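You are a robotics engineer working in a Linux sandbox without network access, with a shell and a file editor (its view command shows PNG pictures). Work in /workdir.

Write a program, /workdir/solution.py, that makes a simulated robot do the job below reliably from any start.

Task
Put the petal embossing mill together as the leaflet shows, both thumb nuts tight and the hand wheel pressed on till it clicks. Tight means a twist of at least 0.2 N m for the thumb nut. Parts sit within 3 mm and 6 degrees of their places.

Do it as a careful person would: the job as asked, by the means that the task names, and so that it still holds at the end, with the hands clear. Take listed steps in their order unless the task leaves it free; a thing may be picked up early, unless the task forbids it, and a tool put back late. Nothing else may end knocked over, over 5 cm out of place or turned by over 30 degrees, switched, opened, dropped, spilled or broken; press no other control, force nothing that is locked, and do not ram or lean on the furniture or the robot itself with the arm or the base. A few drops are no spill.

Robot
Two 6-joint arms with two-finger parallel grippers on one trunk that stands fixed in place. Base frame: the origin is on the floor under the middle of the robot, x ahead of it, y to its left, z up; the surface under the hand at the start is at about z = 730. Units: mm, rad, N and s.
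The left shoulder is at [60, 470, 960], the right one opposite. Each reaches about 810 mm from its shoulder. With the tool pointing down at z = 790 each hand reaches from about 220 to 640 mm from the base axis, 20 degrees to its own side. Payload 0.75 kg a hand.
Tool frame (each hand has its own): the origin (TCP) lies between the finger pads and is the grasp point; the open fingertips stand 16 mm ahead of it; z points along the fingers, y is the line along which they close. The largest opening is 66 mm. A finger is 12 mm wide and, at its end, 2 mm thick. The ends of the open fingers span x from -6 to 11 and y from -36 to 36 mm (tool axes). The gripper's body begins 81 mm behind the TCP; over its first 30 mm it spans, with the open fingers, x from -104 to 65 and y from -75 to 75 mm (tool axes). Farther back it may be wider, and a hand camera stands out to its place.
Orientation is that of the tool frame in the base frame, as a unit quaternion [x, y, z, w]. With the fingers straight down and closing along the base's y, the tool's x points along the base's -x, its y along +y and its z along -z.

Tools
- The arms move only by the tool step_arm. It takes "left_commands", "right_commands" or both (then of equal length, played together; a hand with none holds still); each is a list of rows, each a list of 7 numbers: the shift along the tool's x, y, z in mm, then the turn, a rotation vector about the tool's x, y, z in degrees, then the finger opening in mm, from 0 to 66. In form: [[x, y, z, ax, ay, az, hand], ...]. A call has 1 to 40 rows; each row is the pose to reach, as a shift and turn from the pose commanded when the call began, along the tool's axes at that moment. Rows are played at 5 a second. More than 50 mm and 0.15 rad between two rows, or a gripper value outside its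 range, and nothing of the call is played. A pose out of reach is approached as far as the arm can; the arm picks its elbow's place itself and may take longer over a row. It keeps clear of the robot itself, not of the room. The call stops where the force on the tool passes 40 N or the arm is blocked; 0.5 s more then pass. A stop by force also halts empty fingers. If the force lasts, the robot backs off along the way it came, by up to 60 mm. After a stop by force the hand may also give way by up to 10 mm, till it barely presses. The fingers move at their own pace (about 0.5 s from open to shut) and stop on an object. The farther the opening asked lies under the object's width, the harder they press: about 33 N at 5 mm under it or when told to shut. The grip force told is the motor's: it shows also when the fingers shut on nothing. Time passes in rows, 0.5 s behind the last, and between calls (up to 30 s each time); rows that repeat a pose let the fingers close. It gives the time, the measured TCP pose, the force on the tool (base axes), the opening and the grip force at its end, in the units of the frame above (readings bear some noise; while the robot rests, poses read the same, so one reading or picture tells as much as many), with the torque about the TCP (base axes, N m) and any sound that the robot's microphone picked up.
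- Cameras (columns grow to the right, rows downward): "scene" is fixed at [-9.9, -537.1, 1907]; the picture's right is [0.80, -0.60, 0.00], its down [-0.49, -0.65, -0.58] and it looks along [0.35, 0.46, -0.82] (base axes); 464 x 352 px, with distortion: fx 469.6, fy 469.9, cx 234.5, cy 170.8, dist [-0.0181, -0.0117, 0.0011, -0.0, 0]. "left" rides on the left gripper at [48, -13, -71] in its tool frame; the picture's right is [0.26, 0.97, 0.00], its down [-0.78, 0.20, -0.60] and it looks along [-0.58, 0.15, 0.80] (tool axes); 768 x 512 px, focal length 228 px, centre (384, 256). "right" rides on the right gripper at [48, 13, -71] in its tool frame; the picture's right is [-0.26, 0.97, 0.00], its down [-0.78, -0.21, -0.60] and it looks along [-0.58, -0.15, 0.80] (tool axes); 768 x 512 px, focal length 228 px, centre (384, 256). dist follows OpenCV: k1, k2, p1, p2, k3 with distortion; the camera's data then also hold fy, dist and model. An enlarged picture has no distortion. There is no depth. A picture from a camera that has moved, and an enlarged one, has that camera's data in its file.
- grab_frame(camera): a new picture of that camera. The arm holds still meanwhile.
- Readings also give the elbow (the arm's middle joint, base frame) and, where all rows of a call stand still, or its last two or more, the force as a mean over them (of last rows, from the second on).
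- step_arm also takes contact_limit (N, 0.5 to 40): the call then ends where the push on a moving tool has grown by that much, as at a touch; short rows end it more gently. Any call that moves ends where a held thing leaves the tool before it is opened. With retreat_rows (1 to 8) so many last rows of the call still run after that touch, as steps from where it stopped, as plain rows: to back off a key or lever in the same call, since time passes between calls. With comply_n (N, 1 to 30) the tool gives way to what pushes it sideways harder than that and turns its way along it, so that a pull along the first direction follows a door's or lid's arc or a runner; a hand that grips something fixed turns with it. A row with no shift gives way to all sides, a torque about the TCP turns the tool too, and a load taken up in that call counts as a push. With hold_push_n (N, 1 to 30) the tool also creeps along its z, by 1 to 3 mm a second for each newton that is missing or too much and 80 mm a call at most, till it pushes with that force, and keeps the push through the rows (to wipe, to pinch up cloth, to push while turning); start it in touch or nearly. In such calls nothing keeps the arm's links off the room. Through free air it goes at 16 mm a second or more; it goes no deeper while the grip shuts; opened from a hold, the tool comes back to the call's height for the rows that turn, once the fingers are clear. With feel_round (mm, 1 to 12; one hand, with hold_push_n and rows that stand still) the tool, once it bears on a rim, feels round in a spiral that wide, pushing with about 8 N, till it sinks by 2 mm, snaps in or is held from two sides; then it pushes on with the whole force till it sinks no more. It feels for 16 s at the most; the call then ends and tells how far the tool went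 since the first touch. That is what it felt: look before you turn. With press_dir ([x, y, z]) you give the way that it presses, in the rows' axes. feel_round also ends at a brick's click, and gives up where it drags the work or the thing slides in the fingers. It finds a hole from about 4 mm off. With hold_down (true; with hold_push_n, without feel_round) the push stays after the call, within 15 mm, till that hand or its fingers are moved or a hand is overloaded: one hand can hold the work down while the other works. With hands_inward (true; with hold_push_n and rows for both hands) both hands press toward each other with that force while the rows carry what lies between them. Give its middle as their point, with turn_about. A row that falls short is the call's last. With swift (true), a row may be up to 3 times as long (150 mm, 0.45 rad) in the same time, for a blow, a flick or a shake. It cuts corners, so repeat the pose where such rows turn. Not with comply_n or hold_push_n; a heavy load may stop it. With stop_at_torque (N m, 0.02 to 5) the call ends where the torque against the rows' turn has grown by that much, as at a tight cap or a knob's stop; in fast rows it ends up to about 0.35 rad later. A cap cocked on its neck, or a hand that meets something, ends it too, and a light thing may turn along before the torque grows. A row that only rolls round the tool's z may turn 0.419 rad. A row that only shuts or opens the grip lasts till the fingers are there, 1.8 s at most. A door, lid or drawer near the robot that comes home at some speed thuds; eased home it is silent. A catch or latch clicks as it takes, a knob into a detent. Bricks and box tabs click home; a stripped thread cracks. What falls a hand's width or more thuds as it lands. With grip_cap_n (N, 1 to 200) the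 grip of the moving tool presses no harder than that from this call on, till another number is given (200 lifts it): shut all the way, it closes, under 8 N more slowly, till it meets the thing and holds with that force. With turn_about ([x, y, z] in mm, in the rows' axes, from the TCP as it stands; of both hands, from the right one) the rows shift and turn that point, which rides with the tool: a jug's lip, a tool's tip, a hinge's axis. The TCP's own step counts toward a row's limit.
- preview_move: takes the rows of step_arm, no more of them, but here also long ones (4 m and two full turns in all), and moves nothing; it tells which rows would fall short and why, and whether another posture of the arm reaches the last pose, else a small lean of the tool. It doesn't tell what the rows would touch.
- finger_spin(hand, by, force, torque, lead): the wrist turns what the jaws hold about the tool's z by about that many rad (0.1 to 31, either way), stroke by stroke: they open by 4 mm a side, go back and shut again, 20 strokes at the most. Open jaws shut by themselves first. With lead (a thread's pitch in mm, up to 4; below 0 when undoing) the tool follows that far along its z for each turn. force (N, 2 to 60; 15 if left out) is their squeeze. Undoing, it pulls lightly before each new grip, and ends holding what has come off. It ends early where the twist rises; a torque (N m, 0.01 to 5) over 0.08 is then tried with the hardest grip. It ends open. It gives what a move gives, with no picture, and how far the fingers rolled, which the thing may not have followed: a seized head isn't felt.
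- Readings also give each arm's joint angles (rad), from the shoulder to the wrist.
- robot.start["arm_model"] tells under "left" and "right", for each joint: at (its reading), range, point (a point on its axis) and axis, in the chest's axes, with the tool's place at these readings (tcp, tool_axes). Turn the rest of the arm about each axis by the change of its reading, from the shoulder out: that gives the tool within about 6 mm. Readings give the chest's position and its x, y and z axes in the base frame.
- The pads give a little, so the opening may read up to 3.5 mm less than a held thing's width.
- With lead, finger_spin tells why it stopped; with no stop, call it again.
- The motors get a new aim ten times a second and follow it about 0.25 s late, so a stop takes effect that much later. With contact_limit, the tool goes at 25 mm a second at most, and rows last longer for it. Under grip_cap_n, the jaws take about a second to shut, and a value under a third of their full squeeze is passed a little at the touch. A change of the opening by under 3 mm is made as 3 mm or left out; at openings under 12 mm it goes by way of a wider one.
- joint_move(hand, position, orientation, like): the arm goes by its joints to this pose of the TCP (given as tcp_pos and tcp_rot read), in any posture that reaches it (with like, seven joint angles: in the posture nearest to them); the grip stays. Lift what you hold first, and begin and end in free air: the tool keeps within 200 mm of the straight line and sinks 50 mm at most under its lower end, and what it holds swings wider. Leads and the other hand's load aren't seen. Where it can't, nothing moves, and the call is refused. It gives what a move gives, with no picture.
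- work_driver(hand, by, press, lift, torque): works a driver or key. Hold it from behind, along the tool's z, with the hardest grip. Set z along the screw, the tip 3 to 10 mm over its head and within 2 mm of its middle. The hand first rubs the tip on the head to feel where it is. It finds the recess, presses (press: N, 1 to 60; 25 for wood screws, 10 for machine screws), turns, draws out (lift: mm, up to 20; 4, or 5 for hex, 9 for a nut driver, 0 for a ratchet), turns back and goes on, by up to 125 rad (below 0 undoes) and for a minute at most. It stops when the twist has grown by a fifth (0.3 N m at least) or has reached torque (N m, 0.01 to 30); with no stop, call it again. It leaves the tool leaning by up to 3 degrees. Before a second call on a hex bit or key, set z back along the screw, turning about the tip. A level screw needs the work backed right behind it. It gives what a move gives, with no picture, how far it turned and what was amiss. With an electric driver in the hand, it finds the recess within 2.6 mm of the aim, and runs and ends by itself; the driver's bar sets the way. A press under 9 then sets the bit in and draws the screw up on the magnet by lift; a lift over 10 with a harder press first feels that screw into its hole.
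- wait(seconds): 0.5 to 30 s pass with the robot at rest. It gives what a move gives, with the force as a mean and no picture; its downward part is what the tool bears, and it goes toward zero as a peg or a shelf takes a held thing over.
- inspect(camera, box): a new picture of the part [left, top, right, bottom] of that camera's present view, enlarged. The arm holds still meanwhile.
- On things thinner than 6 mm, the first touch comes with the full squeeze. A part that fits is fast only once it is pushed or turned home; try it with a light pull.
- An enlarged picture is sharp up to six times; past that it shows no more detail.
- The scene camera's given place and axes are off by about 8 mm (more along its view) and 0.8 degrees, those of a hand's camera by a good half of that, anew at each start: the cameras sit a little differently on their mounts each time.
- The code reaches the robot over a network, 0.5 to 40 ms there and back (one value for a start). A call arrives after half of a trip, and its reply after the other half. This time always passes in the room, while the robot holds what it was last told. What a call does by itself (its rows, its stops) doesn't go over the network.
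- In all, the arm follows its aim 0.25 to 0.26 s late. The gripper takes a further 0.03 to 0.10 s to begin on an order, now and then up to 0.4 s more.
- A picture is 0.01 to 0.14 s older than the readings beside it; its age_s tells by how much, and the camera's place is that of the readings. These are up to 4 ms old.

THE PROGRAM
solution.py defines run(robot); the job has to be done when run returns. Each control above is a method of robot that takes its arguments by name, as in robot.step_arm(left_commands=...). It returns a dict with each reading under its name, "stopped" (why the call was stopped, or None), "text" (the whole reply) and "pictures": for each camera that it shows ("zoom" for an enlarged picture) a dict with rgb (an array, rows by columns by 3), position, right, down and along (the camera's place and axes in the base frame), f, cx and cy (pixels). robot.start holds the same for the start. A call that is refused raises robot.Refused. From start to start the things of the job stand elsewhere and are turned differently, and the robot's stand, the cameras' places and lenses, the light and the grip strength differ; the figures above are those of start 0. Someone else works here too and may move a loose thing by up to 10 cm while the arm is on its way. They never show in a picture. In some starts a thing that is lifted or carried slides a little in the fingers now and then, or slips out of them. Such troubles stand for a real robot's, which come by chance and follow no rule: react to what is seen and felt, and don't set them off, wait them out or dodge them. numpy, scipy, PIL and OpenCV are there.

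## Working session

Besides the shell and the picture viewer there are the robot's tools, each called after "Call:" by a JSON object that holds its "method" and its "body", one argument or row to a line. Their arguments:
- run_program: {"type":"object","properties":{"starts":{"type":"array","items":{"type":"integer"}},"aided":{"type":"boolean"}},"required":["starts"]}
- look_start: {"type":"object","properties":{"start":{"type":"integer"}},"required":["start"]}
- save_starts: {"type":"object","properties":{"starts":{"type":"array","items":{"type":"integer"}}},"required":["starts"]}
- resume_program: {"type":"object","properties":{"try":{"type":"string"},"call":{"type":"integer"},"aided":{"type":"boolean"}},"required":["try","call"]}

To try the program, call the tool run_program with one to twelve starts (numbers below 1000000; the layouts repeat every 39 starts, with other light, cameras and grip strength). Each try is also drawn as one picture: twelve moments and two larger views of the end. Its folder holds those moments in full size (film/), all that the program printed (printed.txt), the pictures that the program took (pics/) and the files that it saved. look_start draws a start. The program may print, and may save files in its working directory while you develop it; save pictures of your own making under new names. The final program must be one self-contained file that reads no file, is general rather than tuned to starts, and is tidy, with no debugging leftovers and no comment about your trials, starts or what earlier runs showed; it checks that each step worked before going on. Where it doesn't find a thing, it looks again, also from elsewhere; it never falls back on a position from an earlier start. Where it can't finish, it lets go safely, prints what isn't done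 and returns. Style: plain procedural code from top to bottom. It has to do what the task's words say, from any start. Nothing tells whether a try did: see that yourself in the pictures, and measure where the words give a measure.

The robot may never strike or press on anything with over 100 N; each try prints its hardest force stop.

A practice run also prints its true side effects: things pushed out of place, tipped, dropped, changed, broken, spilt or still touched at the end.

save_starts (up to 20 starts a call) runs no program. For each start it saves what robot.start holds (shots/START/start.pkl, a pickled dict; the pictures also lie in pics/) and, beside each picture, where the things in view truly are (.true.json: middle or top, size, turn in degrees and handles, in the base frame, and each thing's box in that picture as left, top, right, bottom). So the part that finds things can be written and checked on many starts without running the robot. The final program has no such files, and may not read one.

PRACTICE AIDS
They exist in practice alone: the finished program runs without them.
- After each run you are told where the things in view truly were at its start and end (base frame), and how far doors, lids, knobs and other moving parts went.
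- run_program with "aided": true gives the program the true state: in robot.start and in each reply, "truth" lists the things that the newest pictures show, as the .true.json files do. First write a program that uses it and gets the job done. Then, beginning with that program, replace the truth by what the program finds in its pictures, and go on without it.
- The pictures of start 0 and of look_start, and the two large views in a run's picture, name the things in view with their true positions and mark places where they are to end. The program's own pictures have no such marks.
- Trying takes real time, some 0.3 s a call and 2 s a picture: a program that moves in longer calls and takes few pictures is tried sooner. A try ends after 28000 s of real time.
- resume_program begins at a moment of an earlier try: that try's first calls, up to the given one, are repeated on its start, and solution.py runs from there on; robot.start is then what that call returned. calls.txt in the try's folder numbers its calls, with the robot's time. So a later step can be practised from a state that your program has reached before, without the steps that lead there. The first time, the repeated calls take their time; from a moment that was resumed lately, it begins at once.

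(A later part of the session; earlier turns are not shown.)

```bash
cd /workdir; grep -n -E "CHECKPOINT|relay plan|direct|pick plan|off pinch" runs/041_start198/log.txt | cut -c1-200 | head -60
```

```text
59:[ 132.2   287] CHECKPOINT 0 time 132.20
61:[ 132.2   290] direct pressure block None seat [1.65 0.56]
63:[ 132.2   293] pick plan right 3.07 rough True width 32.00 tool z [ 0.51  0.34 -0.79] x [-0.69 -0.38 -0.61] q [0.59 1.06 0.99 0.02 0.43 0.09]
77:[ 154.0   325] relay plan 7.89 [342.53 -92.85 738.52] up [-0.  0.  1.]
85:[ 172.6   360] direct rubber roller ('left', np.float64(1.1394104431388716)) seat [0.43 2.02]
86:[ 172.6   360] pick plan left 1.14 rough False width 33.20 tool z [-0.09 -0.24 -0.97] x [ 0.02 -0.97  0.24] q [0.26 0.45 2.06 0.43 0.72 1.44]
99:[ 192.3   385]   off pinch 2.80
100:[ 192.3   385]   off pinch 2.80
108:[ 196.7   396]   off pinch 2.77
116:[ 201.1   407]   off pinch 2.99
134:[ 212.2   436]   off pinch 2.74
141:[ 217.2   445] CHECKPOINT 1 time 217.20
143:[ 217.2   446] direct bearing block ('left', np.float64(0.7611303657254814)) seat [0.57  inf]
144:[ 217.2   446] pick plan left 0.76 rough False width 19.10 tool z [ 0.04 -0.22 -0.98] x [ 0.85  0.52 -0.09] q [ 1.04  0.66  1.66  0.16  0.62 -1.72]
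158:[ 239.7   480]   off pinch 3.31
159:[ 239.7   480]   off pinch 3.31
167:[ 245.7   494]   off pinch 3.59
175:[ 247.8   501]   off pinch 3.59
198:[ 264.0   539]   off pinch 3.72
205:[ 269.3   553] CHECKPOINT 2 time 269.30
207:[ 269.3   553] direct bearing block ('right', np.float64(1.426061753011808)) seat [2.43 0.99]
208:[ 269.3   553] pick plan right 1.43 rough False width 19.10 tool z [ 0.16  0.47 -0.87] x [-0.28 -0.82 -0.5 ] q [-0.    0.69  1.69  0.81  0.73 -1.81]
221:[ 285.0   581]   off pinch 0.83
222:[ 285.0   581]   off pinch 0.83
230:[ 290.4   593]   off pinch 0.73
238:[ 292.4   600]   off pinch 0.72
261:[ 306.9   639]   off pinch 0.91
268:[ 312.2   650] CHECKPOINT 3 time 312.20
270:[ 312.2   654] direct brass roller ('right', np.float64(2.4548859924485)) seat [0.56 1.57]
271:[ 312.2   654] pick plan right 2.45 rough False width 33.20 tool z [ 0.07 -0.5  -0.86] x [-0.06 -0.86  0.5 ] q [ 0.78  0.68  1.68 -0.42  1.15 -0.48]
284:[ 330.0   679]   off pinch 1.33
285:[ 330.0   679]   off pinch 1.33
293:[ 338.4   695]   off pinch 1.43
301:[ 341.7   703]   off pinch 1.51
315:[ 348.9   721]   off pinch 1.59
322:[ 354.1   731] CHECKPOINT 4 time 354.10
324:[ 354.1   732] direct pressure block ('left', np.float64(2.1209408579568754)) seat [1.39  inf]
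325:[ 354.1   732] pick plan left 2.12 rough False width 19.10 tool z [-0.06 -0.25 -0.97] x [-0.24 -0.94  0.26] q [0.01 0.55 1.93 0.4  0.78 0.98]
338:[ 370.9   756]   off pinch 0.43
339:[ 370.9   757] relay plan 8.20 [461.13 225.84 738.52] up [-0.  0.  1.]
345:[ 384.8   782] direct pressure block ('left', np.float64(1.4795582760581003)) seat [1.39  inf]
346:[ 384.8   782] pick plan left 1.48 rough False width 19.10 tool z [-0.23  0.13 -0.96] x [-0.84  0.48  0.26] q [ 0.53  0.88  1.22  0.02  1.32 -0.07]
359:[ 394.1   798]   off pinch 0.84
360:[ 394.1   799] relay plan 11.20 [461.13 225.84 738.52] up [-0.  0.  1.]
367:[ 405.6   819] direct pressure block ('left', np.float64(1.5125808808066283)) seat [1.39  inf]
368:[ 405.6   819] pick plan left 1.51 rough False width 19.10 tool z [-0.22  0.13 -0.97] x [-0.84  0.48  0.26] q [ 0.53  0.88  1.22  0.02  1.31 -0.07]
381:[ 414.8   834]   off pinch 1.55
382:[ 414.8   835] relay plan 13.91 [461.13 225.84 738.52] up [-0.  0.  1.]
388:[ 425.9   856] direct pressure block ('left', np.float64(1.4813087912559277)) seat [1.39  inf]
389:[ 425.9   856] pick plan left 1.48 rough False width 19.10 tool z [-0.22  0.13 -0.97] x [-0.84  0.48  0.26] q [ 0.53  0.88  1.22  0.02  1.31 -0.07]
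402:[ 435.0   871]   off pinch 0.67
403:[ 435.0   873] relay plan 17.16 [461.13 225.84 738.52] up [-0.  0.  1.]
409:[ 446.0   892] direct pressure block ('left', np.float64(1.4760419101898035)) seat [1.39  inf]
410:[ 446.0   892] pick plan left 1.48 rough False width 19.10 tool z [-0.22  0.13 -0.97] x [-0.84  0.48  0.26] q [ 0.53  0.88  1.22  0.02  1.31 -0.07]
423:[ 455.3   907]   off pinch 0.60
424:[ 455.3   908] relay plan 20.16 [461.13 225.84 738.52] up [-0.  0.  1.]
431:[ 467.2   930] direct pressure block ('left', np.float64(1.5220402372002537)) seat [1.39  inf]
432:[ 467.2   930] pick plan left 1.52 rough False width 19.10 tool z [-0.22  0.13 -0.97] x [-0.84  0.48  0.26] q [ 0.53  0.88  1.22  0.02  1.31 -0.07]
445:[ 476.4   947]   off pinch 0.46
446:[ 476.4   948] relay plan 23.24 [461.13 225.84 738.52] up [-0.  0.  1.]
```

```bash
cd /workdir; cat src/f_plan.py
```

```text
# ---------------------------------------------------------------- choosing grasps

HANDS = list(SIDE)
BACK_OFF, RELAY_COST, SHOULDER_LOAD = 50.0, 3.0, 12.6


def subset(found, i):
    return Record(**{key: value[i] for key, value in vars(found).items()})


def options(kind, sites, rise, grasps=None, hands=HANDS, same=None):
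    """All ways in which an arm can hold the part at one of the sites, back off from it and move it by rise."""
    G, widths, costs = (kind.grasps, kind.widths, kind.costs) if grasps is None else grasps
    local = (kind.same if same is None else same)[:, None] @ G
    site, same, grasp = np.nonzero((np.einsum('ni,sgi->nsg', sites[:, 2, :3], local[..., :3, 2]) < -0.25) & np.isfinite(costs))
    up = np.einsum('ni,nij->nj', sites[site, 2], local[same, grasp])
    floor = np.minimum(carry(sites, kind.model.skin)[..., 2].min(1), W.board[2, 3])[site]
    body = (up[:, :3] @ np.vstack(BODY).T).min(1) - 7
    tips = (np.c_[up[:, 0], -np.abs(up[:, 1]), up[:, 2]] @ finger_slice(15.5, -40).T).min(1)
    tips -= np.abs(up[:, 1]) * (widths[grasp] / 2 + 5)
    i = np.flatnonzero(up[:, 3] + np.minimum(body, tips) > floor + 0.5)
    site, same, grasp = site[i], same[i], grasp[i]
    T, columns = sites[site] @ local[same, grasp], []
    for h in hands:
        q = joints_for(h, T)
        i = np.flatnonzero(in_reach(q))
        cost = strain(q[i]) + 0.6 * np.arccos(np.clip(-T[i, 2, 2], -1, 1)) ** 2 + costs[grasp[i]] / 2
        load = weight_torques(h, q[i], kind.mass)[:, 1]
        cost += np.where(load < SHOULDER_LOAD, 0.8 * np.maximum(load - SHOULDER_LOAD + 1.5, 0) ** 2, np.inf)
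        for U in (T[i] @ shift(-BACK_OFF * Z), shift(rise) @ T[i]):
            there = joints_for(h, U)
            cost += np.where(np.abs(there - q[i]).max(1) < 0.8, 0.3 * strain(there), np.inf)
        i, cost = i[np.isfinite(cost)], cost[np.isfinite(cost)]
        columns.append((np.full(len(i), HANDS.index(h)), site[i], same[i], grasp[i], widths[grasp[i]], T[i], cost))
    return Record(**dict(zip(('hand', 'site', 'same', 'grasp', 'width', 'T', 'cost'), map(np.concatenate, zip(*columns)))))


def crowding(found, rise, play, shapes, tightest=0.5):
    """The cost of how near the hand comes to things in each option, its fingers opened by play."""
    room, leaflet = np.full((2, len(found.cost)), 25.0)
    moves = [(0, 0, play), (0, 0.4, 0), (0.35, 0, play), (0, 1, 0), (1, 0, play)]
    for hand, width in set(zip(found.hand, found.width)):
        for back, part, wider in moves:
            i = np.flatnonzero((found.hand == hand) & (found.width == width) & (room > tightest))
            for i in np.array_split(i, len(i) // 300 + 1) if len(i) else []:
                h, opening = HANDS[hand], min(width + wider, WIDE_OPEN)
                q = joints_for(h, shift(part * rise) @ found.T[i] @ shift(-back * BACK_OFF * Z))
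                room[i] = np.minimum(room[i], hand_room(h, q, opening, shapes))
                if back == part == 0:
                    leaflet[i] = hand_room(h, q, opening, W.leaflet)
    cost = 2 * np.maximum(1 - room / 7, 0) ** 2 + 2 * np.maximum(-room, 0) + 0.15 * np.maximum(8 - leaflet, 0)
    return np.where(room > tightest, cost, np.inf)


def cheapest(found, onward, rise, play, shapes, most=900, tightest=0.5):
    """The option with the least cost, counting what follows it and how near it comes to things. None if there is none."""
    total, best = found.cost + onward, None
    order = np.argsort(total)[:min(most, np.isfinite(total).sum())]
    for i in np.split(order, np.cumsum(45 * 1.15 ** np.arange(40)).astype(int)):
        if not len(i) or (best and best.cost < total[i[0]] + 0.15):
            break
        checked = total[i] + crowding(subset(found, i), rise, play, shapes, tightest)
        if checked.min() < (best.cost if best else np.inf):
            best = subset(found, i[np.argmin(checked)])
            best.cost, best.h = checked.min(), HANDS[best.hand]
    return best


def least(index, values, size):
    result = np.full(size, np.inf)
    np.minimum.at(result, index, values)
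    return result


def seat_options(kind, seat, grasps=None, hands=HANDS):
    """The ways to hold the part in its seat that leave room for the hand."""
    rise = -kind.way * (kind.entry + 20)
    found = options(kind, (frame_pose() @ seat)[None], frame_pose()[:3, :3] @ rise, grasps, hands)
    found.cost += crowding(found, frame_pose()[:3, :3] @ rise, 7, W.fixed + mill_shapes())
    return subset(found, np.isfinite(found.cost))


def hanging(arm):
    """The pose of a held part under an upright hand, when part or fingers touch the plane z = 0."""
    T = pose(pointing(0.0)) @ arm.grip
    low = min(carry(T, arm.held.kind.model.corners)[:, 2].min(), -FINGER[0][:, 2].max())
    return shift(-middle_of(arm.held.kind.model, T) * [1, 1, 0] - low * Z) @ T


def later_mill(kind, back):
    """The frame, then the parts that go in before the last of this kind: in their seats, or back where they enter."""
    step = max(k for k, (name, _) in enumerate(SEATS) if name == kind.name)
    F, earlier = frame_pose(), [(W.kinds[name], place) for name, place in SEATS[:step]]
    return [(W.frame, F)] + [(k.model, F @ shift(place - back * (k.entry + 20) * k.way)) for k, place in earlier]


def free_sites(thing):
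    """Poses in which a part can be laid down at a dozen or two places on the board, and the cost of each.

    At worst it is put back where it was, or let go just as it hangs in the fingers. Each time that a part is laid down
    on its way to a seat makes the next time dearer, so that an awkward grasp is not put off for ever.
    """
    kind, shapes = thing.kind, W.holders + later_mill(thing.kind, 0) + later_mill(thing.kind, 1)[1:] + loose_shapes(thing)
    grid = carry(W.board, [[x, y, 0] for x in (-135, -105, -70, -20, 40, 110) for y in np.linspace(-360, 360, 19)])
    rests = np.array(list(kind.rests[:kind.steady]) + [hanging(arm) for arm in W.arms.values() if arm.held is thing])
    dislike = np.r_[0, np.full(kind.steady - 1, 0.7), 25]
    sites = shift(grid)[:, None] @ (turns_about(Z, 12)[:, None] @ rests).reshape(-1, 4, 4)
    outline = carry(sites.reshape(-1, 4, 4), kind.model.skin[::len(kind.model.skin) // 60 + 1])
    room = clearance(outline, 0, shapes, 75.0).reshape(len(grid), -1)
    liking, chosen = room.max(1) - 0.12 * np.linalg.norm(grid[:, :2] - [380, 0], axis=1) - 1000 * (room.max(1) < 18), []
    while len(chosen) < 12 + 10 * (W.relays > 2) and liking.max() > -500:
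        chosen.append(np.argmax(liking))
        apart = np.linalg.norm(grid - grid[chosen[-1]], axis=1)
        liking -= 30 * (apart < 110) + 1000 * (apart < 35)
    spot, way = np.nonzero(room[chosen] >= 18)
    costs = dislike[way % len(rests)] + 0.03 * np.maximum(40 - room[chosen][spot, way], 0)
    return np.concatenate([sites[chosen][spot, way], thing.T[None]]), np.r_[costs, 11] + RELAY_COST * (1 + W.relays)


def with_relays(thing, value):
    """Extend the cost of each hand's grasps by ways that lay the part down and take it anew.

    Also gives the places for that, each with the cost from there on.
    """
    sites, extra = free_sites(thing)
    found = options(thing.kind, sites, 30 * Z)
    for _ in range(2):
        onward, taken = extra + least(found.site, found.cost + value[found.hand, found.grasp], len(sites)), value
        value = np.minimum(value, least((found.hand, found.grasp), found.cost + onward[found.site], value.shape))
    return value, Record(sites=sites, onward=onward, extra=extra, value=taken)


def best_pick(thing, T, value):
    found = options(thing.kind, T[None], 30 * Z)
    return cheapest(found, value[found.hand, found.grasp], 30 * Z, 12, obstacles(thing))


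def seat_value(kind, seat):
    """The cost of seating a part for each hand's grasps. Awkwardness weighs more here, since the fit is tight."""
    found = seat_options(kind, seat)
    return least((found.hand, found.grasp), found.cost + 0.08 * found.cost ** 2, (2, len(kind.grasps)))


def rough_pick(thing):
    """A grasp that comes askew or off centre, so that the closing fingers drag the part into a proper one, or None."""
    kind, dice = thing.kind, np.random.default_rng(len(W.things))
    pads = (thing.T @ kind.same[:, None] @ kind.grasps @ shift(PAD)).reshape(-1, 4, 4)
    proper = dice.choice(np.flatnonzero((np.abs(pads[:, 2, 1]) < 0.75) & (pads[:, 2, 2] < -0.1)), 150000)
    yaw, lean, across, along = dice.uniform(-1, 1, (4, len(proper))) ** [[1], [3], [3], [1]] * [[45 * DEG], [30 * DEG], [13], [6]]
    final = kind.widths[proper % len(kind.widths)]
    held = pads[proper] @ shift(np.c_[along, 0 * along, 0.4 * final * np.abs(lean)])
    R = turn(np.outer(yaw, Z)) @ held[:, :3, :3] @ turn(np.outer(lean, X))
    T = pose(R, held[:, :3, 3] + across[:, None] * R[..., 1]) @ shift(-PAD)
    widths = np.full(len(T), np.inf)
    for i in np.array_split(np.flatnonzero(np.any([in_reach(joints_for(h, T)) for h in HANDS], 0)), 100):
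        x, y, z = np.moveaxis(carry(inv(T[i]) @ thing.T, kind.model.skin), -1, 0)
        span = (np.abs(y) * ((z < 15) & (np.abs(x - 3) < 12 - 0.3 * z) & (np.abs(y) < 42))).max(1)
        widths[i] = 4 * np.ceil(np.maximum(span, final[i] / 2 + np.abs(across[i])) / 2)
    i = np.flatnonzero(widths < WIDE_OPEN - 4)
    costs = (0.1 * np.abs(yaw) + 0.15 * np.abs(lean)) / DEG + 0.3 * np.abs(across) + 0.3 * np.abs(along)
    found = options(kind, thing.T[None], 30 * Z, (inv(thing.T) @ T[i], widths[i], costs[i]), same=np.eye(4)[None])
    choice = cheapest(found, 0, 30 * Z, 12, obstacles(thing), 40000, -10)
    if choice:
        k = i[choice.grasp]
        choice.rough, choice.final, choice.grip = True, final[k], shift(PAD) @ inv(held[k]) @ thing.T
    return choice


def plan_pick(thing, value):
    """The proper grasp that leads on with the least trouble, value being the cost from each grasp on. None if there is none."""
    choice = best_pick(thing, thing.T, value)
    log('direct', thing.kind.name, choice and (choice.h, choice.cost), 'seat', value.min(1)) #D
    if choice is None or choice.cost > value.min() + RELAY_COST + 1.5:
        choice = best_pick(thing, thing.T, with_relays(thing, value)[0])
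    if choice:
        choice.rough, choice.final = False, choice.width
    return choice


def late_pick(thing, T, others):
    """The best proper grasp on a part at T once its turn has come. None if it is hemmed in then, or in the way before."""
    if clearance(carry(T[None], thing.kind.model.skin), 0, later_mill(thing.kind, 0)[1:] + later_mill(thing.kind, 1)[1:])[0] < 18:
        return None
    return cheapest(options(thing.kind, T[None], 30 * Z), 0, 30 * Z, 12, W.fixed + W.holders + later_mill(thing.kind, 0) + others)


def blades(plate, height):
    """Poses in which the plate stands on its end at the origin, to push a thing of some height along y. Also their costs."""
    grid = np.meshgrid(np.arange(-30, 31, 7.5) * DEG, [0, np.pi], [0, -12, 12], np.array([0, -18, 18]) * DEG)
    lean, face, aside, skew = [g.ravel() for g in grid]
    T = spin(np.outer(lean + np.pi / 2, X)) @ spin(np.outer(face, Y))
    _, y, z = np.moveaxis(carry(T, plate.skin), -1, 0)
    front = np.where(z < z.min(1)[:, None] + height, y, -np.inf).max(1)
    costs = 3 * lean ** 2 + 0.04 * np.abs(aside) + 3 * np.abs(skew)
    return spin(np.outer(skew, Z)) @ shift(np.c_[aside, -front, -z.min(1)]) @ T, costs


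def shoves(thing, plate):
    """Ways to shove a part into the open with the plate: its poses behind the part, the cost of each, and the shift."""
    skin, shapes, ways = carry(thing.T, thing.kind.model.skin), obstacles(thing) + W.leaflet, []
    foot = np.r_[skin[:, :2].mean(0), floor_under(skin.mean(0)) + 7]
    poses, costs = blades(plate, np.ptp(skin[:, 2]))
    for heading in turns_about(Z, 18):
        way, room, ends = heading[:3, 1], 25.0, []
        sites = shift(foot + (((skin - foot) @ way).min() - 9) * way) @ heading @ poses
        for length in range(0, 170, 14):
            room = np.minimum(room, clearance(carry(shift(length * way) @ sites, plate.skin), 0, shapes))
            if room.max() < 4 or clearance((skin + max(length, 8) * way + 6 * Z)[None], 0, shapes)[0] < 2:
                break
            then = length > 40 and late_pick(thing, shift(length * way) @ thing.T, loose_shapes(thing))
            if then:
                ends.append(Record(sites=sites[room >= 4], costs=costs[room >= 4] + then.cost + length / 80,
                                   offset=(length + 9) * way))
        ways += sorted(ends, key=lambda end: end.costs.min())[:1]
    return ways


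def shove_options(kind, way, grasps, hands=HANDS):
    """The ways to hold the plate through a shove that leave room for the hand."""
    found = options(kind, way.sites, way.offset, grasps, hands)
    found.cost += way.costs[found.site] + crowding(found, way.offset, 0, obstacles(), 4)
    return subset(found, np.isfinite(found.cost))


def shove_value(kind, ways):
    """The cost of the best shove for each hand's grasps on the plate, of those that can be had from above."""
    value = np.full((2, len(kind.grasps)), np.inf)
    for way in ways:
        found = shove_options(kind, way, (kind.grasps, kind.widths, np.where(kind.grasps[:, 2, 2] < -0.65, kind.costs, np.inf)))
        value = np.minimum(value, least((found.hand, found.grasp), found.cost, value.shape))
    return value


def present_grasp(h):
    arm = W.arms[h]
    return inv(arm.grip)[None], np.array([arm.width]), np.zeros(1)


def plan_relay(h, value):
    """Where to lay the held part down so that a better grasp is to be had. Without a value, anywhere."""
    thing = W.arms[h].held
    value = np.zeros((2, len(thing.kind.grasps))) if value is None else value
    relays, best = with_relays(thing, value)[1], None
    found = options(thing.kind, shift(3 * Z) @ relays.sites, 30 * Z, present_grasp(h), [h])
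    for _ in range(10):
        choice = cheapest(found, relays.onward[found.site], 30 * Z, 9, obstacles(thing))
        if choice is None or (best and best.cost < choice.cost + 0.3):
            break
        then = best_pick(thing, relays.sites[choice.site], relays.value)
        choice.cost += relays.extra[choice.site] + (then.cost if then else 50) - relays.onward[choice.site]
        relays.onward[choice.site] = np.inf
        best = choice if best is None or choice.cost < best.cost else best
    if best is None:
        raise Trouble(f'there is no place to lay the {thing.kind.name} down')
    log('relay plan', best.cost, relays.sites[best.site][:3, 3], 'up', relays.sites[best.site][2, :3]) #D
    return best


def plan_strokes(kind, seat):
    """The easiest wide stroke round a stud: the hand, its pose on the nut at the start, and the angle."""
    found, n = seat_options(kind, seat), len(kind.same)
    lean = np.arccos(np.clip(-found.T[:, 2, 2], -1, 1))
    cost = least((found.hand, found.grasp, found.same), found.cost + lean, (2, len(kind.grasps), n))
    steps = np.arange(3, n // 2 + 1)
    total = np.array([np.max([np.roll(cost, k, 2) for k in range(s + 1)], 0) + 9 / s for s in steps])
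    for i in np.argsort(total, axis=None)[:np.isfinite(total).sum()]:
        s, hand, grasp, same = np.unravel_index(i, total.shape)
        hold, angle = frame_pose() @ seat @ kind.same[same] @ kind.grasps[grasp], -2 * np.pi * steps[s] / n
        centre = (frame_pose() @ seat)[:3, 3]
        q = joints_for(HANDS[hand], arc(hold, centre, angle))
        if np.abs(np.diff(q, axis=0)).max() < 0.25:
            log('strokes', HANDS[hand], total.ravel()[i], 'angle', angle / DEG, 'tool z', hold[:3, 2], 'x', hold[:3, 0], 'q', q[0], q[len(q) // 2], q[-1]) #D
            return HANDS[hand], shift(-centre) @ hold, angle
    raise Trouble('there is no room to turn the thumb nut')
```

```bash
cd /workdir; cat src/g_steps.py
```

```text
# ---------------------------------------------------------------- taking and laying down

ATTEMPTS, SHORT_STAGE, FIRMEST_PUSH = 12, 2.5, 32.0


def holding():
    return next((h for h, arm in W.arms.items() if arm.held), None)


def let_go(h, play):
    """Open the fingers by play and draw the hand back along them."""
    arm = W.arms[h]
    thing, arm.held = arm.held, None
    if thing:
        thing.T = tool_pose(h) @ arm.grip
    set_fingers(h, max(arm.width, arm.opening if thing else 0) + play)
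    glide(h, tool_pose(h) @ shift(-BACK_OFF * Z), 8)


def pick(thing, choice):
    """Take a loose part, looking at it twice on the way."""
    h, kind, arm = choice.h, thing.kind, W.arms[choice.h]
    hold, views = inv(thing.T) @ choice.T, []
    log('pick plan', choice.h, choice.cost, 'rough', choice.rough, 'width', choice.width, 'tool z', choice.T[:3, 2], 'x', choice.T[:3, 0], 'q', joints_for(choice.h, choice.T)) #D
    arm.fingers, arm.width = WIDE_OPEN, choice.width
    travel(h, joints_for(h, choice.T @ shift(-BACK_OFF * Z)))
    for back in (22, 12):
        before = thing.T @ shift(kind.model.centre)
        views.insert(0, look_at(h, thing))
        if not find_again(thing, views):
            forget(thing, thing.T)
            glide(h, tool_pose(h) @ shift(-(BACK_OFF - 22) * (back < 22) * Z - 5 * Z))
            scan(look(h))
            raise Trouble(f'the {kind.name} is not where it was')
        moved = gap(before, thing.T @ shift(kind.model.centre))
        log(' seen again', moved[:3], moved[3:] / DEG) #D
        if np.linalg.norm(moved[:3]) > 12 or np.linalg.norm(moved[3:]) > 12 * DEG:
            raise Trouble(f'the {kind.name} lies differently now')
        arm.fingers = min(WIDE_OPEN, choice.width + 13)
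        T = thing.T @ hold
        if back == 22:
            glide(h, T @ shift(-back * Z))
    try:
        for attempt in range(3):
            arrive(h, T @ shift(-back * Z), T[:3, 2], 1.0)
            push(h, T[:3, 2], back)
            if np.linalg.norm(gap(tool_pose(h), T)[:3]) < 1.8 + attempt / 2:
                break
        set_fingers(h, 0)
        log(' gripped', arm.opening, 'of', choice.width, W.reply[h + '_finger_force']) #D
        if not choice.final - 5 < arm.opening < choice.width + 2.5:
            raise Trouble(f'the fingers missed the {kind.name}')
    except Trouble:
        let_go(h, 13)
        raise
    grip = inv(tool_pose(h)) @ thing.T
    centred = shift(-carry(grip @ hold, [PAD])[0, 1] * Y) @ grip
    arm.held, arm.width, arm.grip = thing, choice.final, choice.grip if choice.rough else centred
    glide(h, shift(30 * Z) @ tool_pose(h), 7)
    V = look_at(h, thing)
    if choice.rough:
        askew = V.tool @ between(arm.grip, centred, np.linspace(0, 1, 5))
        arm.grip = inv(V.tool) @ best_match(V, kind, askew, 12, covers(V, thing) + mill_shapes(), keep=6).T
    measure_grip(h, [V])
    if not choice.rough and not held_fast(h):
        set_down(h, 30)
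        raise Trouble(f'the {kind.name} has slid in the fingers')
    return h


def measure_grip(h, views):
    """See how the held part sits between the fingers. It may have slid along them and swung about the line between them."""
    arm, V = W.arms[h], views[0]
    kind, guess = arm.held.kind, V.tool @ arm.grip
    others, axes, pinch = covers(V, arm.held) + mill_shapes(), V.tool[:3, :3], carry(V.tool, [PAD])[0]
    fits = [fit_part(views, kind, guess, belief(guess, [3, 0.8, 3], 1.5, axes), others, (4, 2.5, 1.5, 1.2))]
    far, fine = (9, 6, 4, 2.5, 1.5, 1.2), (4, 2.5, 1.5, 1.2)
    for slide, swings, reach, widths in ((0, (0, -4, 4), 5, fine), *[(s, range(-48, 49, 6), 14, far) for s in (0, 13, 26)]):
        swung = [nudge(shift(slide * axes[:, 2]) @ guess, np.r_[0, 0, 0, a * DEG * axes[:, 1]], pinch) for a in swings]
        more = [fit_part(views, kind, T, belief(T, [4, 1.2, 4], [2, 3, 2], axes), others, widths)
                for T in sweep(V, kind.model, swung, reach, others, 5)]
        fits += [f for f in more if distance(kind.model, carry(inv(f.T), [pinch]))[0] < 14]
        fit = max(fits, key=lambda f: f.evidence + 0.12 * abs(f.evidence) * (f is fits[0]))
        if fit.score > 0.62:
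            break
    change = gap(arm.grip @ shift(kind.model.centre), inv(V.tool) @ fit.T @ shift(kind.model.centre)) #D
    show(V, kind.model, fit.T, others, f'grip {fit.score:.2f}'); log(' grip', fit.score, fit is fits[0], change[:3], change[3:] / DEG, 'opening', arm.opening) #D
    if fit.score > 0.35:
        arm.grip = inv(V.tool) @ fit.T


def held_fast(h):
    """Whether the pads are still near a place at which the held part is meant to be held."""
    arm, kind = W.arms[h], W.arms[h].held.kind
    places = carry(arm.grip @ kind.same[:, None] @ kind.grasps[np.isfinite(kind.costs)], [PAD])
    log('  off pinch', np.linalg.norm(places - PAD, axis=-1).min()) #D
    return np.linalg.norm(places - PAD, axis=-1).min() < 11


def put_down(h, value=None):
    """Lay the held part on the board, ready for a better grasp."""
    arm, W.relays = W.arms[h], W.relays + 1
    for _ in range(3):
        choice = plan_relay(h, value)
        site = choice.T @ arm.grip
        travel(h, joints_for(h, shift(60 * Z) @ choice.T) if in_reach(joints_for(h, shift(60 * Z) @ choice.T))
               else joints_for(h, shift(30 * Z) @ choice.T))
        scan(look(h))
        if clearance(carry(site[None], arm.held.kind.model.skin), 0, W.holders + mill_shapes() + loose_shapes())[0] > 10:
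            break
    measure_grip(h, [look_at(h, arm.held)])
    arrive(h, shift(6 * Z) @ site @ inv(arm.grip), -Z, 2.5)
    set_down(h, 14)


def set_down(h, depth):
    """Lower the held part until it is borne, and let go of it."""
    push(h, -Z, depth, 2.0)
    let_go(h, 9)


def push(h, way, depth, lag=3.0, careful=0):
    """Go on along way in stages, until depth or until the tool is held up. So many stages at first are short ones."""
    rest = depth - SHORT_STAGE * careful
    count = int(rest / 6.1) + 1
    for stage in [SHORT_STAGE] * careful + [rest / count] * count:
        if advance(h, stage * way) > lag:
            break


def shove(h, thing, ways):
    """Shove a part into the open with the plate in the hand. Gives whether the grasp on the plate allowed it."""
    arm, plate, best = W.arms[h], W.arms[h].held, None
    for way in ways:
        found = shove_options(plate.kind, way, present_grasp(h), [h])
        if len(found.cost) and (best is None or found.cost.min() < best.cost):
            best = subset(found, np.argmin(found.cost))
            best.offset = way.offset
    if best is None:
        return False
    log('shove', best.cost, best.offset, 'tool z', best.T[:3, 2], 'plate', (best.T @ arm.grip)[:3, 1], 'q', joints_for(h, best.T)) #D
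    site = best.T @ arm.grip
    travel(h, joints_for(h, shift(35 * Z) @ best.T))
    measure_grip(h, [look_at(h, plate)])
    arrive(h, site @ inv(arm.grip), -Z, 2.5)
    forget(thing, shift(best.offset) @ thing.T)
    glide(h, shift(best.offset) @ site @ inv(arm.grip), 6)
    log(' shoved', gap(tool_pose(h), shift(best.offset) @ site @ inv(arm.grip))[:3]); show(look(h), plate.kind.model, tool_pose(h) @ arm.grip, [], 'shoved') #D
    glide(h, shift(35 * Z - 8 * unit(best.offset)) @ tool_pose(h), 7)
    return True


def rake(thing):
    """Fetch a part that the fingers cannot get at with the bridge plate, if that is still loose. Gives whether it was tried."""
    plate = next((t for t in W.things if t.kind.name == 'bridge plate' and t.seat is None and t is not thing), None)
    ways = plate and shoves(thing, plate.kind.model)
    value = shove_value(plate.kind, ways) if ways else np.inf
    if not np.isfinite(value).any():
        return False
    for _ in range(3):
        h = take(plate, value)
        if h and shove(h, thing, ways):
            put_down(h)
            search([thing.kind.name], [W.lost_at])
            break
        if h:
            put_down(h, value)
    return True


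def clear_round(thing):
    """Lay the nearest neighbour of a part elsewhere, unless it has made way already. Gives whether there was one to be had."""
    neighbours = [t for t in loose_things() if t is not thing and t.made_way_for is not thing]
    for other in sorted(neighbours, key=lambda t: np.linalg.norm(gap(t.T, thing.T)[:3])):
        choice = np.linalg.norm(gap(other.T, thing.T)[:3]) < 150 and plan_pick(other, np.zeros((2, len(other.kind.grasps))))
        if choice:
            put_down(pick(other, choice))
            other.made_way_for = thing
            return True
    return False


def take(thing, value):
    """Take a part in a grasp that leads on. Gives the hand, or None if the part was hemmed in and only room was made."""
    choice = plan_pick(thing, value)
    if choice:
        return pick(thing, choice)
    choice = rough_pick(thing)
    log('rough', choice and choice.cost) #D
    if choice is None or (choice.cost > 5 and W.relays < 4):
        there = see_again(thing)
        if there and (rake(thing) or clear_round(thing)):
            return None
        choice = there and rough_pick(thing)
    if not choice:
        forget(thing, thing.T)
        raise Trouble(f'there is no way to take the {thing.kind.name}')
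    return put_down(pick(thing, choice), value)


# ---------------------------------------------------------------- fitting parts in

def see_mill(h, seat, size):
    """Look at a seat, close up and whole. Gives the views and the frame's pose in them."""
    views = [look(h, seat, size), look(h)]
    F = sight_frame(views[::-1])
    if F is None and find_frame(views[1]):
        F = sight_frame([place_view(V) for V in views[::-1]])
    log(' frame seen', F is not None) #D
    return views, F


def share_in_view(h, q):
    """How much of the frame the held part would leave in view in a posture."""
    arm = W.arms[h]
    V = place_view(Record(hand=h, q=q, f=arm.focal, c=np.array([384, 256]), size=np.array([768, 512]),
                          gripper=gripper(arm.opening, 1)))
    return len(visible(V, W.frame, frame_pose(), covers(V) + seated_shapes(), 9999)) / len(W.frame.at)


def peek(h):
    """Step aside to see the frame past the held part, and come back."""
    arm, here = W.arms[h], tool_pose(h)
    shifts = np.vstack([ring(r, z, 8) for r, z in ((50, 10), (90, 25))])
    turns = np.vstack([ring(0.3, z, 4) for z in (-0.5, 0, 0.5)])
    q = joints_for(h, pose(turn(turns) @ here[:3, :3], here[:3, 3] + shifts[:, None]).reshape(-1, 4, 4))
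    q = q[(strain(q) < 2) & (np.abs(q - arm.q).max(1) < 1.2)]
    q = q[free_room(h, q, arm.opening, obstacles() + W.leaflet) > 12]
    worth = np.array([share_in_view(h, p) for p in q]) - 0.02 * strain(q) - 0.02 * np.abs(q - arm.q).sum(1)
    for i in np.argsort(-worth)[:12:4]:
        travel(h, q[i])
        log(' peek', worth[i], share_in_view(h, q[i]), gap(here, tool_pose(h))) #D
        if see_mill(h, frame_pose()[:3, 3] + 80 * Z, 100)[1] is not None:
            return travel(h, joints_for(h, here))
    raise Trouble('the frame is not to be seen')


def aim(h, seat):
    """The tool pose that has the held part in its seat, by new pictures, and whether they show the frame well."""
    arm = W.arms[h]
    model = arm.held.kind.model
    here, there = middle_of(model, tool_pose(h) @ arm.grip), middle_of(model, frame_pose() @ seat)
    views, F = see_mill(h, 0.7 * here + 0.3 * there, 1.3 * model.radius + 0.4 * np.linalg.norm(here - there) + 8)
    seen = F is not None
    if not seen:
        prior = belief(frame_pose(), 0.4, 0.15)
        F = refine(views, W.frame, prior.T, prior, covers(views[0]) + seated_shapes(), (3, 2, 1.2)).T
        log(' sliver', gap(frame_pose(), F)[:3], gap(frame_pose(), F)[3:] / DEG) #D
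    measure_grip(h, views)
    show(views[0], [(model, views[0].tool @ arm.grip), (W.frame, F)], None, covers(views[0]) + mill_shapes(), 'aim') #D
    T = F @ seat @ inv(arm.grip)
    if not held_fast(h) or np.linalg.norm(gap(tool_pose(h), T)[3:]) > 15 * DEG:
        raise Trouble(f'the {arm.held.kind.name} has shifted in the fingers')
    return T, seen


def bring(h, seat):
    """Carry the held part before its seat. Gives the seat as this grasp meets it, or None if the grasp does not suit."""
    kind = W.arms[h].held.kind
    found = seat_options(kind, seat, present_grasp(h), [h])
    if not len(found.cost) or not held_fast(h):
        return None
    rise = -(kind.entry + 20) * frame_pose()[:3, :3] @ kind.way
    choice = subset(found, np.argmin(found.cost + crowding(found, rise, 7, loose_shapes(), -50)))
    log('bring', choice.cost, 'tool z', choice.T[:3, 2], 'x', choice.T[:3, 0], 'q', joints_for(h, choice.T)) #D
    travel(h, joints_for(h, shift(rise) @ choice.T))
    return seat @ kind.same[choice.same]


def press_home(h, way):
    """Push the held part along way, harder and harder, until it clicks. Gives whether it did.

    Shoulder and elbow are left to their friction, which bears the push and would else swamp the force reading.
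    """
    arm = W.arms[h]
    light, levers = arm.q + lead(h, arm.q, 0.7 * arm.way), lever_arms(h, arm.q)
    round_waist = unit(levers[:, 0])
    for force in range(4, 46, 3):
        if clicked():
            break
        check_stop(h, command(h, light + SOFTNESS * [1, 0, 0.17, 1, 1, 1] * (levers.T @ way) * force / 1000))
        log('   press', force, arm.force, 'real', -arm.force @ round_waist / (way @ round_waist), gap(tool_pose(h, arm.goal), tool_pose(h))[:3]) #D
        if -arm.force @ round_waist / (way @ round_waist) > FIRMEST_PUSH:
            break
    anchor(h)
    doubt_frame()
    return clicked()


def clicked():
    return 'snap' in W.heard or 'click' in W.heard


def short_of(h, T, way):
    return gap(tool_pose(h), T)[:3] @ way


def coax(h, T, way, short, firm):
    """Bear on a part that is held up on its way to T and urge it to every side in turn.

    Gives T, if firm moved to where the part has found its guide, or None if it stays stuck.
    """
    enough, found = max(short_of(h, T, way) - 3, short), None
    for k in range(12 if short_of(h, T, way) > short + 2 else 4):
        side = (k > 0) * (1.2 + 0.15 * k) * turn(2.4 * k * way) @ unit(np.cross(way, X))
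        bear(h, shift(side - short_of(h, T, way) * way) @ T, (5 if firm else 3.5) * way + firm * side, way + side / 2)
        log('   coax', k, 'side', side, 'left', gap(tool_pose(h), T)[:3], gap(tool_pose(h), T)[3:] / DEG, 'force', W.arms[h].force) #D
        if short_of(h, T, way) < enough:
            T = found = shift(0.7 * firm * np.cross(way, np.cross(gap(T, tool_pose(h))[:3], way))) @ T
            break
    bear(h, shift(-short_of(h, T, way) * way) @ T, 0 * way, way)
    return found


def work_in(h, T, way, short):
    """Take the tool along way until it is at most so short of T, or stuck. A level way is gone more gently."""
    firm = way[2] < -0.5
    for count in range(12):
        depth = short_of(h, T, way) + 3
        if firm:
            push(h, way, depth, careful=2 * (count == 0))
        else:
            push(h, way, depth - short, 2.0, int((depth - short) / SHORT_STAGE))
        if short_of(h, T, way) >= short:
            T = coax(h, T, way, short, firm)
        if T is None or short_of(h, T, way) < short:
            break


def insert(h, seat):
    """Guide the held part into its seat."""
    kind, W.heard = W.arms[h].held.kind, ''
    T, seen = aim(h, seat)
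    if not seen:
        peek(h)
        T = aim(h, seat)[0]
    way = frame_pose()[:3, :3] @ kind.way
    outside = shift(-(kind.entry + 15) * way) @ T
    try:
        arrive(h, shift(-(kind.entry + 6) * way) @ T, way, 1.2)
        if kind.entry > kind.gate + 5:
            glide(h, shift(-(kind.gate + 4) * way) @ T, 7)
        for attempt in range(2):
            T = aim(h, seat)[0]
            arrive(h, shift(-kind.gate * way) @ T, way, 0.55)
            work_in(h, T, way, 1.5 + kind.snap)
            left = short_of(h, aim(h, seat)[0], way)
            log(' pushed', kind.name, 'of', kind.gate, 'left', left) #D
            if left < 2.5 + kind.snap and (not kind.snap or press_home(h, way)):
                return
            glide(h, shift(-(kind.gate + 2 - left) * way) @ tool_pose(h), 5)
        raise Trouble(f'the {kind.name} does not go in')
    except Trouble:
        glide(h, shift(short_of(h, outside, way) * way) @ tool_pose(h), 6)
        raise


def check_seat(h, thing, seat):
    """See whether a part just let go lies in its seat. In doubt, look once more from elsewhere, and all round the seat."""
    kind = thing.kind
    for again in (False, True):
        if again:
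            h = go_and_see(middle_of(kind.model, thing.T), 190, [(h, W.arms[h].q)], [h, W.arms[h].other])
        views, F = see_mill(h, middle_of(kind.model, thing.T), 1.3 * kind.model.radius + 15)
        T = (frame_pose() if F is None else F) @ seat
        others, centre = covers(views[0], thing) + mill_shapes(), middle_of(kind.model, T)
        starts = [T] + sweep(views[0], kind.model, [T], 6, others, 2)
        fits = [fit_part(views, kind, U, belief(U, 2.5, 3), others) for U in starts]
        if again and max(f.score for f in fits) < 0.55:
            tilts = np.vstack([ring(a * DEG, 0, 8) for a in (0.1, 20, 40)])
            askew = [nudge(T, np.r_[0, 0, z, tilt], centre) for tilt in tilts for z in (-12, 8)]
            more = [fit_part(views, kind, U, belief(U, 6, 8), others) for U in sweep(views[0], kind.model, askew, 25, others, 8)]
            fits += [f for f in more if f.score > 0.6]
        fit = max(fits, key=lambda f: f.evidence + 0.1 * abs(f.evidence) * (f is fits[0]))
        miss = gap(T @ shift(kind.model.centre), fit.T @ shift(kind.model.centre))
        miss[3:] -= T[:3, :3] @ kind.axis * (miss[3:] @ T[:3, :3] @ kind.axis)
        show(views[0], kind.model, fit.T, others, f'seat {fit.score:.2f}'); log(' seat', kind.name, fit.score, miss[:3], miss[3:] / DEG, fit is fits[0], F is not None) #D
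        thing.T = fit.T
        if fit.score > 0.4 and np.linalg.norm(miss[:3]) < 3 + kind.snap / 2 and np.linalg.norm(miss[3:]) < 6 * DEG:
            return True
    return False


def back_out(h):
    """Move a hand that is caught a little way, so that it and its part rub against as little as may be."""
    arm, here, shapes = W.arms[h], tool_pose(h), obstacles()
    if free_room(h, arm.q[None], arm.opening, shapes)[0] < 1:
        skin = np.vstack([hand_skin(arm.opening)[0]] + ([carry(arm.grip, arm.held.kind.model.skin)] if arm.held else []))
        shifts = np.vstack([ring(30, 0, 12), ring(21, 21, 8), [30 * Z]])
        points = carry(here, skin) + shifts[:, None, None] * np.array([0.2, 0.5, 1])[:, None, None]
        room = clearance(points.reshape(-1, 1, 3), 0, shapes, 3.0).reshape(len(shifts), -1).mean(1)
        goals = shift(shifts) @ here
        log('back out', shifts[np.argmax(room + in_reach(joints_for(h, goals)))], (3 - room) * 1000) #D
        glide(h, goals[np.argmax(room + in_reach(joints_for(h, goals)))], 5)


def recover():
    """After a trouble: a hand that has lost its part opens, and the part is to be looked for. A hand that is caught backs out."""
    doubt_frame()
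    for h, arm in W.arms.items():
        if arm.held and take_in(W.robot.wait(seconds=0.5)) and has_slipped(arm):
            forget(arm.held, tool_pose(h) @ arm.grip)
            arm.held, arm.fingers = None, WIDE_OPEN
        try:
            back_out(h)
        except Trouble:
            continue


def choose(name, seat):
    """The loose part of this kind that is stuck in the seat, else the one that lies most to the seat's side."""
    if missing(name) > 0:
        search([name], [] if W.lost_at is None else [W.lost_at])
    loose = [t for t in W.things if t.kind.name == name and t.seat is None]
    if not loose:
        raise Trouble(f'no {name} is to be found')
    return max(loose, key=lambda t: (np.linalg.norm(gap(frame_pose() @ seat, t.T)[:3]) < 45, t.T[1, 3] * seat[1, 3]))


def put_in(name, seat):
    """One go at bringing a part to its seat. Gives the part, or None if it was only laid down for a better grasp."""
    value = seat_value(W.kinds[name], seat)
    h = holding() or take(choose(name, seat), value)
    if h is None:
        return None
    if W.arms[h].held.kind.name != name:
        return put_down(h)
    thing, as_held = W.arms[h].held, bring(h, seat)
    if as_held is None:
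        return put_down(h, value)
    insert(h, as_held)
    let_go(h, 7)
    if not check_seat(h, thing, as_held):
        raise Trouble(f'the {name} does not sit right')
    return thing
```

```bash
cd /workdir; sed -n 322,362p runs/041_start198/log.txt | cut -c1-200; cat dev/t_loop.py; cat src/z_test2.py; cat src/y_debug.py | head -60
```

```text
[ 354.1   731] CHECKPOINT 4 time 354.10
[ 354.1   731] ===== 4 pressure block
[ 354.1   732] direct pressure block ('left', np.float64(2.1209408579568754)) seat [1.39  inf]
[ 354.1   732] pick plan left 2.12 rough False width 19.10 tool z [-0.06 -0.25 -0.97] x [-0.24 -0.94  0.26] q [0.01 0.55 1.93 0.4  0.78 0.98]
[ 363.3   744]   show 85 v88 again 0.81 0.81
[ 363.3   744]    settle [472, 192] [np.float64(0.74), np.float64(0.5)]
[ 363.3   744]  seen again [-0.39 -1.39  0.64] [ 0.27  0.98 -0.01]
[ 365.0   746]   show 86 v89 again 0.83 0.83
[ 365.0   746]    settle [929] [np.float64(0.73)]
[ 365.0   746]  seen again [-0.07 -0.03 -0.26] [-0.17 -0.29  0.  ]
[ 366.6   748]    arrive [0.08 0.42 0.13] [ 0.44 -0.06 -0.15]
[ 367.4   749]    advance [-0.42 -1.5  -5.79] miss [0.22 0.23 0.29] [ 0.42 -0.06 -0.14] force [3.9 0.2 5. ]
[ 368.1   750]    advance [-0.42 -1.5  -5.79] miss [0.58 0.15 0.64] [ 0.45 -0.13 -0.19] force [ 3.6 -0.1  4.5]
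[ 369.2   752]  gripped 17.80 of 19.10 30.10
[ 370.9   756]   show 87 v90 grip 0.80
[ 370.9   756]  grip 0.80 True [ 1.49  0.42 -1.65] [-0.46  0.06 -0.27] opening 17.80
[ 370.9   756]   off pinch 0.43
[ 370.9   757] relay plan 8.20 [461.13 225.84 738.52] up [-0.  0.  1.]
[ 376.6   768]   show 88 v92 grip 0.78
[ 376.6   768]  grip 0.78 True [0.01 0.01 0.06] [ 0.02 -0.1   0.  ] opening 17.80
[ 380.1   774]    arrive [ 0.94 -0.5  -0.19] [-0.25 -0.15  0.01]
[ 380.9   775]    advance [-0.   -0.   -4.67] miss [ 1.77 -0.15  1.07] [-0.3  -0.36  0.02] force [-15.3   8.7   4.6]
[ 381.6   776]    advance [-0.   -0.   -4.67] miss [ 0.88  0.61 -2.03] [-0.22 -0.26  0.04] force [-15.4   8.9   8.4]
[ 384.8   782] direct pressure block ('left', np.float64(1.4795582760581003)) seat [1.39  inf]
[ 384.8   782] pick plan left 1.48 rough False width 19.10 tool z [-0.23  0.13 -0.96] x [-0.84  0.48  0.26] q [ 0.53  0.88  1.22  0.02  1.32 -0.07]
[ 386.3   785]   show 89 v93 again 0.84 0.84
[ 386.3   785]    settle [541, 241] [np.float64(0.8), np.float64(0.52)]
[ 386.3   785]  seen again [ 0.43  0.01 -2.3 ] [-0.18 -0.46 -0.17]
[ 388.0   788]   show 90 v94 again 0.82 0.82
[ 388.0   788]    settle [932] [np.float64(0.73)]
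[ 388.0   788]  seen again [ 0.12 -0.12  0.24] [-0.21 -0.34 -0.01]
[ 389.8   790]    arrive [ 0.55 -0.15  0.26] [-0.18 -0.14 -0.05]
[ 390.5   791]    advance [-1.29  0.76 -5.81] miss [0.46 0.85 0.5 ] [-0.03 -0.25 -0.  ] force [ 3.5 -3.1  3.8]
[ 391.2   792]    advance [-1.29  0.76 -5.81] miss [0.86 0.47 1.05] [-0.03 -0.3   0.1 ] force [ 3.2 -2.2  3.7]
[ 392.4   794]  gripped 17.80 of 19.10 29.80
[ 394.1   798]   show 91 v95 grip 0.77
[ 394.1   798]  grip 0.77 True [ 0.61  0.43 -1.81] [ 0.02  0.19 -0.11] opening 17.80
[ 394.1   798]   off pinch 0.84
[ 394.1   799] relay plan 11.20 [461.13 225.84 738.52] up [-0.  0.  1.]
[ 396.5   804]   show 92 v97 grip 0.77
[ 396.5   804]  grip 0.77 True [-0.01  0.    0.02] [-0.02  0.01 -0.02] opening 17.80
"""Random placements of one small part at its turn; ideal execution."""
import sys
src=open('/workdir/dev/t_all.py').read().split("for k in ([int(a)")[0]
sys.argv=[sys.argv[0]]+sys.argv[1:]
exec(src)
layout,step,n=int(sys.argv[2]),int(sys.argv[3]),int(sys.argv[4])
S.ATTEMPTS=3
name,place=SEATS[step]
for trial in range(n):
    vars(W).update(pickle.load(open(files[layout],'rb'))['W']); W.frame,W.kinds,W.relays,W.lost_at=frame_shape(),kinds,0,None
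    for t in W.things: t.made_way_for=None; t.kind=kinds[t.kind.name]; t.moved=1
    for nm,pl in SEATS[:step]:
        choose(nm,shift(pl)).seat=shift(pl)
    t=choose(name,shift(place)); someone(t); T0=t.T.copy(); N.clear(); t0=time.time()
    try: mount(name,shift(place)); r='ok'
    except Trouble as e: r='FAIL '+str(e); pickle.dump(T0,open(f'/tmp/loop_{layout}_{step}_{trial}.pkl','wb'))
    print(trial,middle_of(t.kind.model,T0),r,','.join(N),'%.0fs'%(time.time()-t0),flush=True)


def run(robot):
    try:
        first = resumed(robot)
        if first is None:
            begin(robot)
            survey()
            take_in(robot.wait(seconds=0.5)); checkpoint(0)
        if not first:
            make_room()
        if first == 9: doubt_frame()
        for k, (name, place) in list(enumerate(SEATS))[first or 0:LAST]:
            log('=====', k, name)
            mount(name, shift(place))
            take_in(robot.wait(seconds=0.5)); checkpoint(k + 1)
        print('DONE')
    except Trouble as t:
        log('GAVE UP', t); print('GAVE UP', t)
    finally:
        dump(); pickle.dump(DRIVES, open('drives.pkl', 'wb'))
    clear_hands()
LAST = 11


import pickle, time, os
LOG, SHOWN, KEPT, T0, VERBOSE = [], [], [], time.time(), 0
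def log(*a, level=0):
    np.set_printoptions(precision=2, suppress=True, linewidth=200)
    s = ' '.join(f'{x:.2f}' if isinstance(x, (float, np.floating)) else str(x) for x in a)
    t = getattr(W, 'reply', {}).get('time_s', 0)
    with open('log.txt', 'a') as f: f.write(f'[{t:6.1f} {time.time()-T0:5.0f}] {s}\n')
def keep(V):
    V.n = len(KEPT); KEPT.append(dict(n=V.n, hand=V.hand, q=V.q, f=V.f, c=V.c, opening=W.arms[V.hand].opening, state=W.state.copy(), tint=V.tint, t=W.reply.get('time_s')))
FITS = []
def show(V, model, T, others, text):
    FITS.append((getattr(V, 'n', -1), text, T if T is not None else [U for m, U in model], V.camera))
    im = (255 * (V.rgb[:, :, ::-1] / 255.) ** 0.75).astype(np.uint8).copy()
    for m, U, col in [(model, T, (0, 255, 255))] if not isinstance(model, list) else [(m, U, c) for (m, U), c in zip(model, [(0, 255, 255), (255, 0, 255), (0, 255, 0)])]:
        oth = [o for o in others if o[0] is not m or np.abs(o[1] - U).max() > 10]
        for p in project(V, carry(U, m.at[visible(V, m, U, oth, 700)]))[0]:
            cv2.circle(im, tuple(np.round(p * 16).astype(int)), 14, col, -1, cv2.LINE_AA, 4)
    cv2.putText(im, f'{len(SHOWN)} v{getattr(V,"n",-1)} {text}', (5, 28), 0, 0.9, (0, 0, 0), 5); cv2.putText(im, f'{len(SHOWN)} v{getattr(V,"n",-1)} {text}', (5, 28), 0, 0.9, (0, 255, 255), 2)
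    cv2.imwrite(f'show_{len(SHOWN):03d}.jpg', im, [1, 80]); SHOWN.append(text); log(f'  show {len(SHOWN)-1} v{getattr(V,"n",-1)}', text)
def dump(name='state.pkl'):
    d = {k: v for k, v in vars(W).items() if k not in ('robot', 'reply')}
    pickle.dump(dict(W=d, kept=KEPT, fits=FITS), open(name, 'wb'))
DRIVES = []
def note_drive(h, learn):
    a = W.arms[h]
    DRIVES.append(dict(h=h, learn=learn, way=a.way.copy(), aim=a.aim, goal=a.goal, q=a.q.copy(), mass=a.held.kind.mass if a.held else 0, force=a.force, t=W.reply['time_s']))
def checkpoint(k):
    log('CHECKPOINT', k, 'time', W.reply['time_s'])
    dump(f'state_{k}.pkl'); pickle.dump(DRIVES, open('drives.pkl', 'wb'))
def restore(robot, fn):
    d = pickle.load(open(fn, 'rb'))['W']
    vars(W).update(d); W.robot, W.frame, W.kinds = robot, frame_shape(), part_kinds()
    for t in W.things: t.kind, t.made_way_for = W.kinds[t.kind.name], None
    W.heard, W.relays = '', 0
    for a in W.arms.values(): a.dropped = None
    take_in(robot.wait(seconds=0.5))
def resumed(robot):
    """Restores the checkpoint named in /workdir/dev/resume.txt if this is a resumed try; gives the next step."""
    if robot.start['time_s'] < 1: return None
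    import glob, re
    for run in open('/workdir/dev/resume.txt').read().split():
        for m in re.finditer(r'CHECKPOINT (\d+) time ([\d.]+)', open(f'/workdir/runs/{run}/log.txt').read()):
            if abs(float(m[2]) - robot.start['time_s']) < 0.06:
                restore(robot, f'/workdir/runs/{run}/state_{m[1]}.pkl'); log('resumed', run, m[1])
                return int(m[1])
    raise RuntimeError(f'no checkpoint at {robot.start["time_s"]}')
def truth_log(h):
    if 'truth' in W.robot.start:
        r = W.robot.inspect(camera=h, box=[234, 156, 534, 356])
        log('   truth', [(t['name'][:5], t['centre'], t.get('yaw'), t.get('tilt')) for t in r.get('truth', []) if t['name'] in ('thumb nut', 'mill frame', 'hand wheel', 'rubber roller') and t['centre'][2] > 780])
def hear(reply):
    odd = [l for l in reply.get('text', '').split('\n') if any(w in l.lower() for w in ('heard',))]
    if odd: log('SOUND', odd, repr(reply.get('heard')))
```

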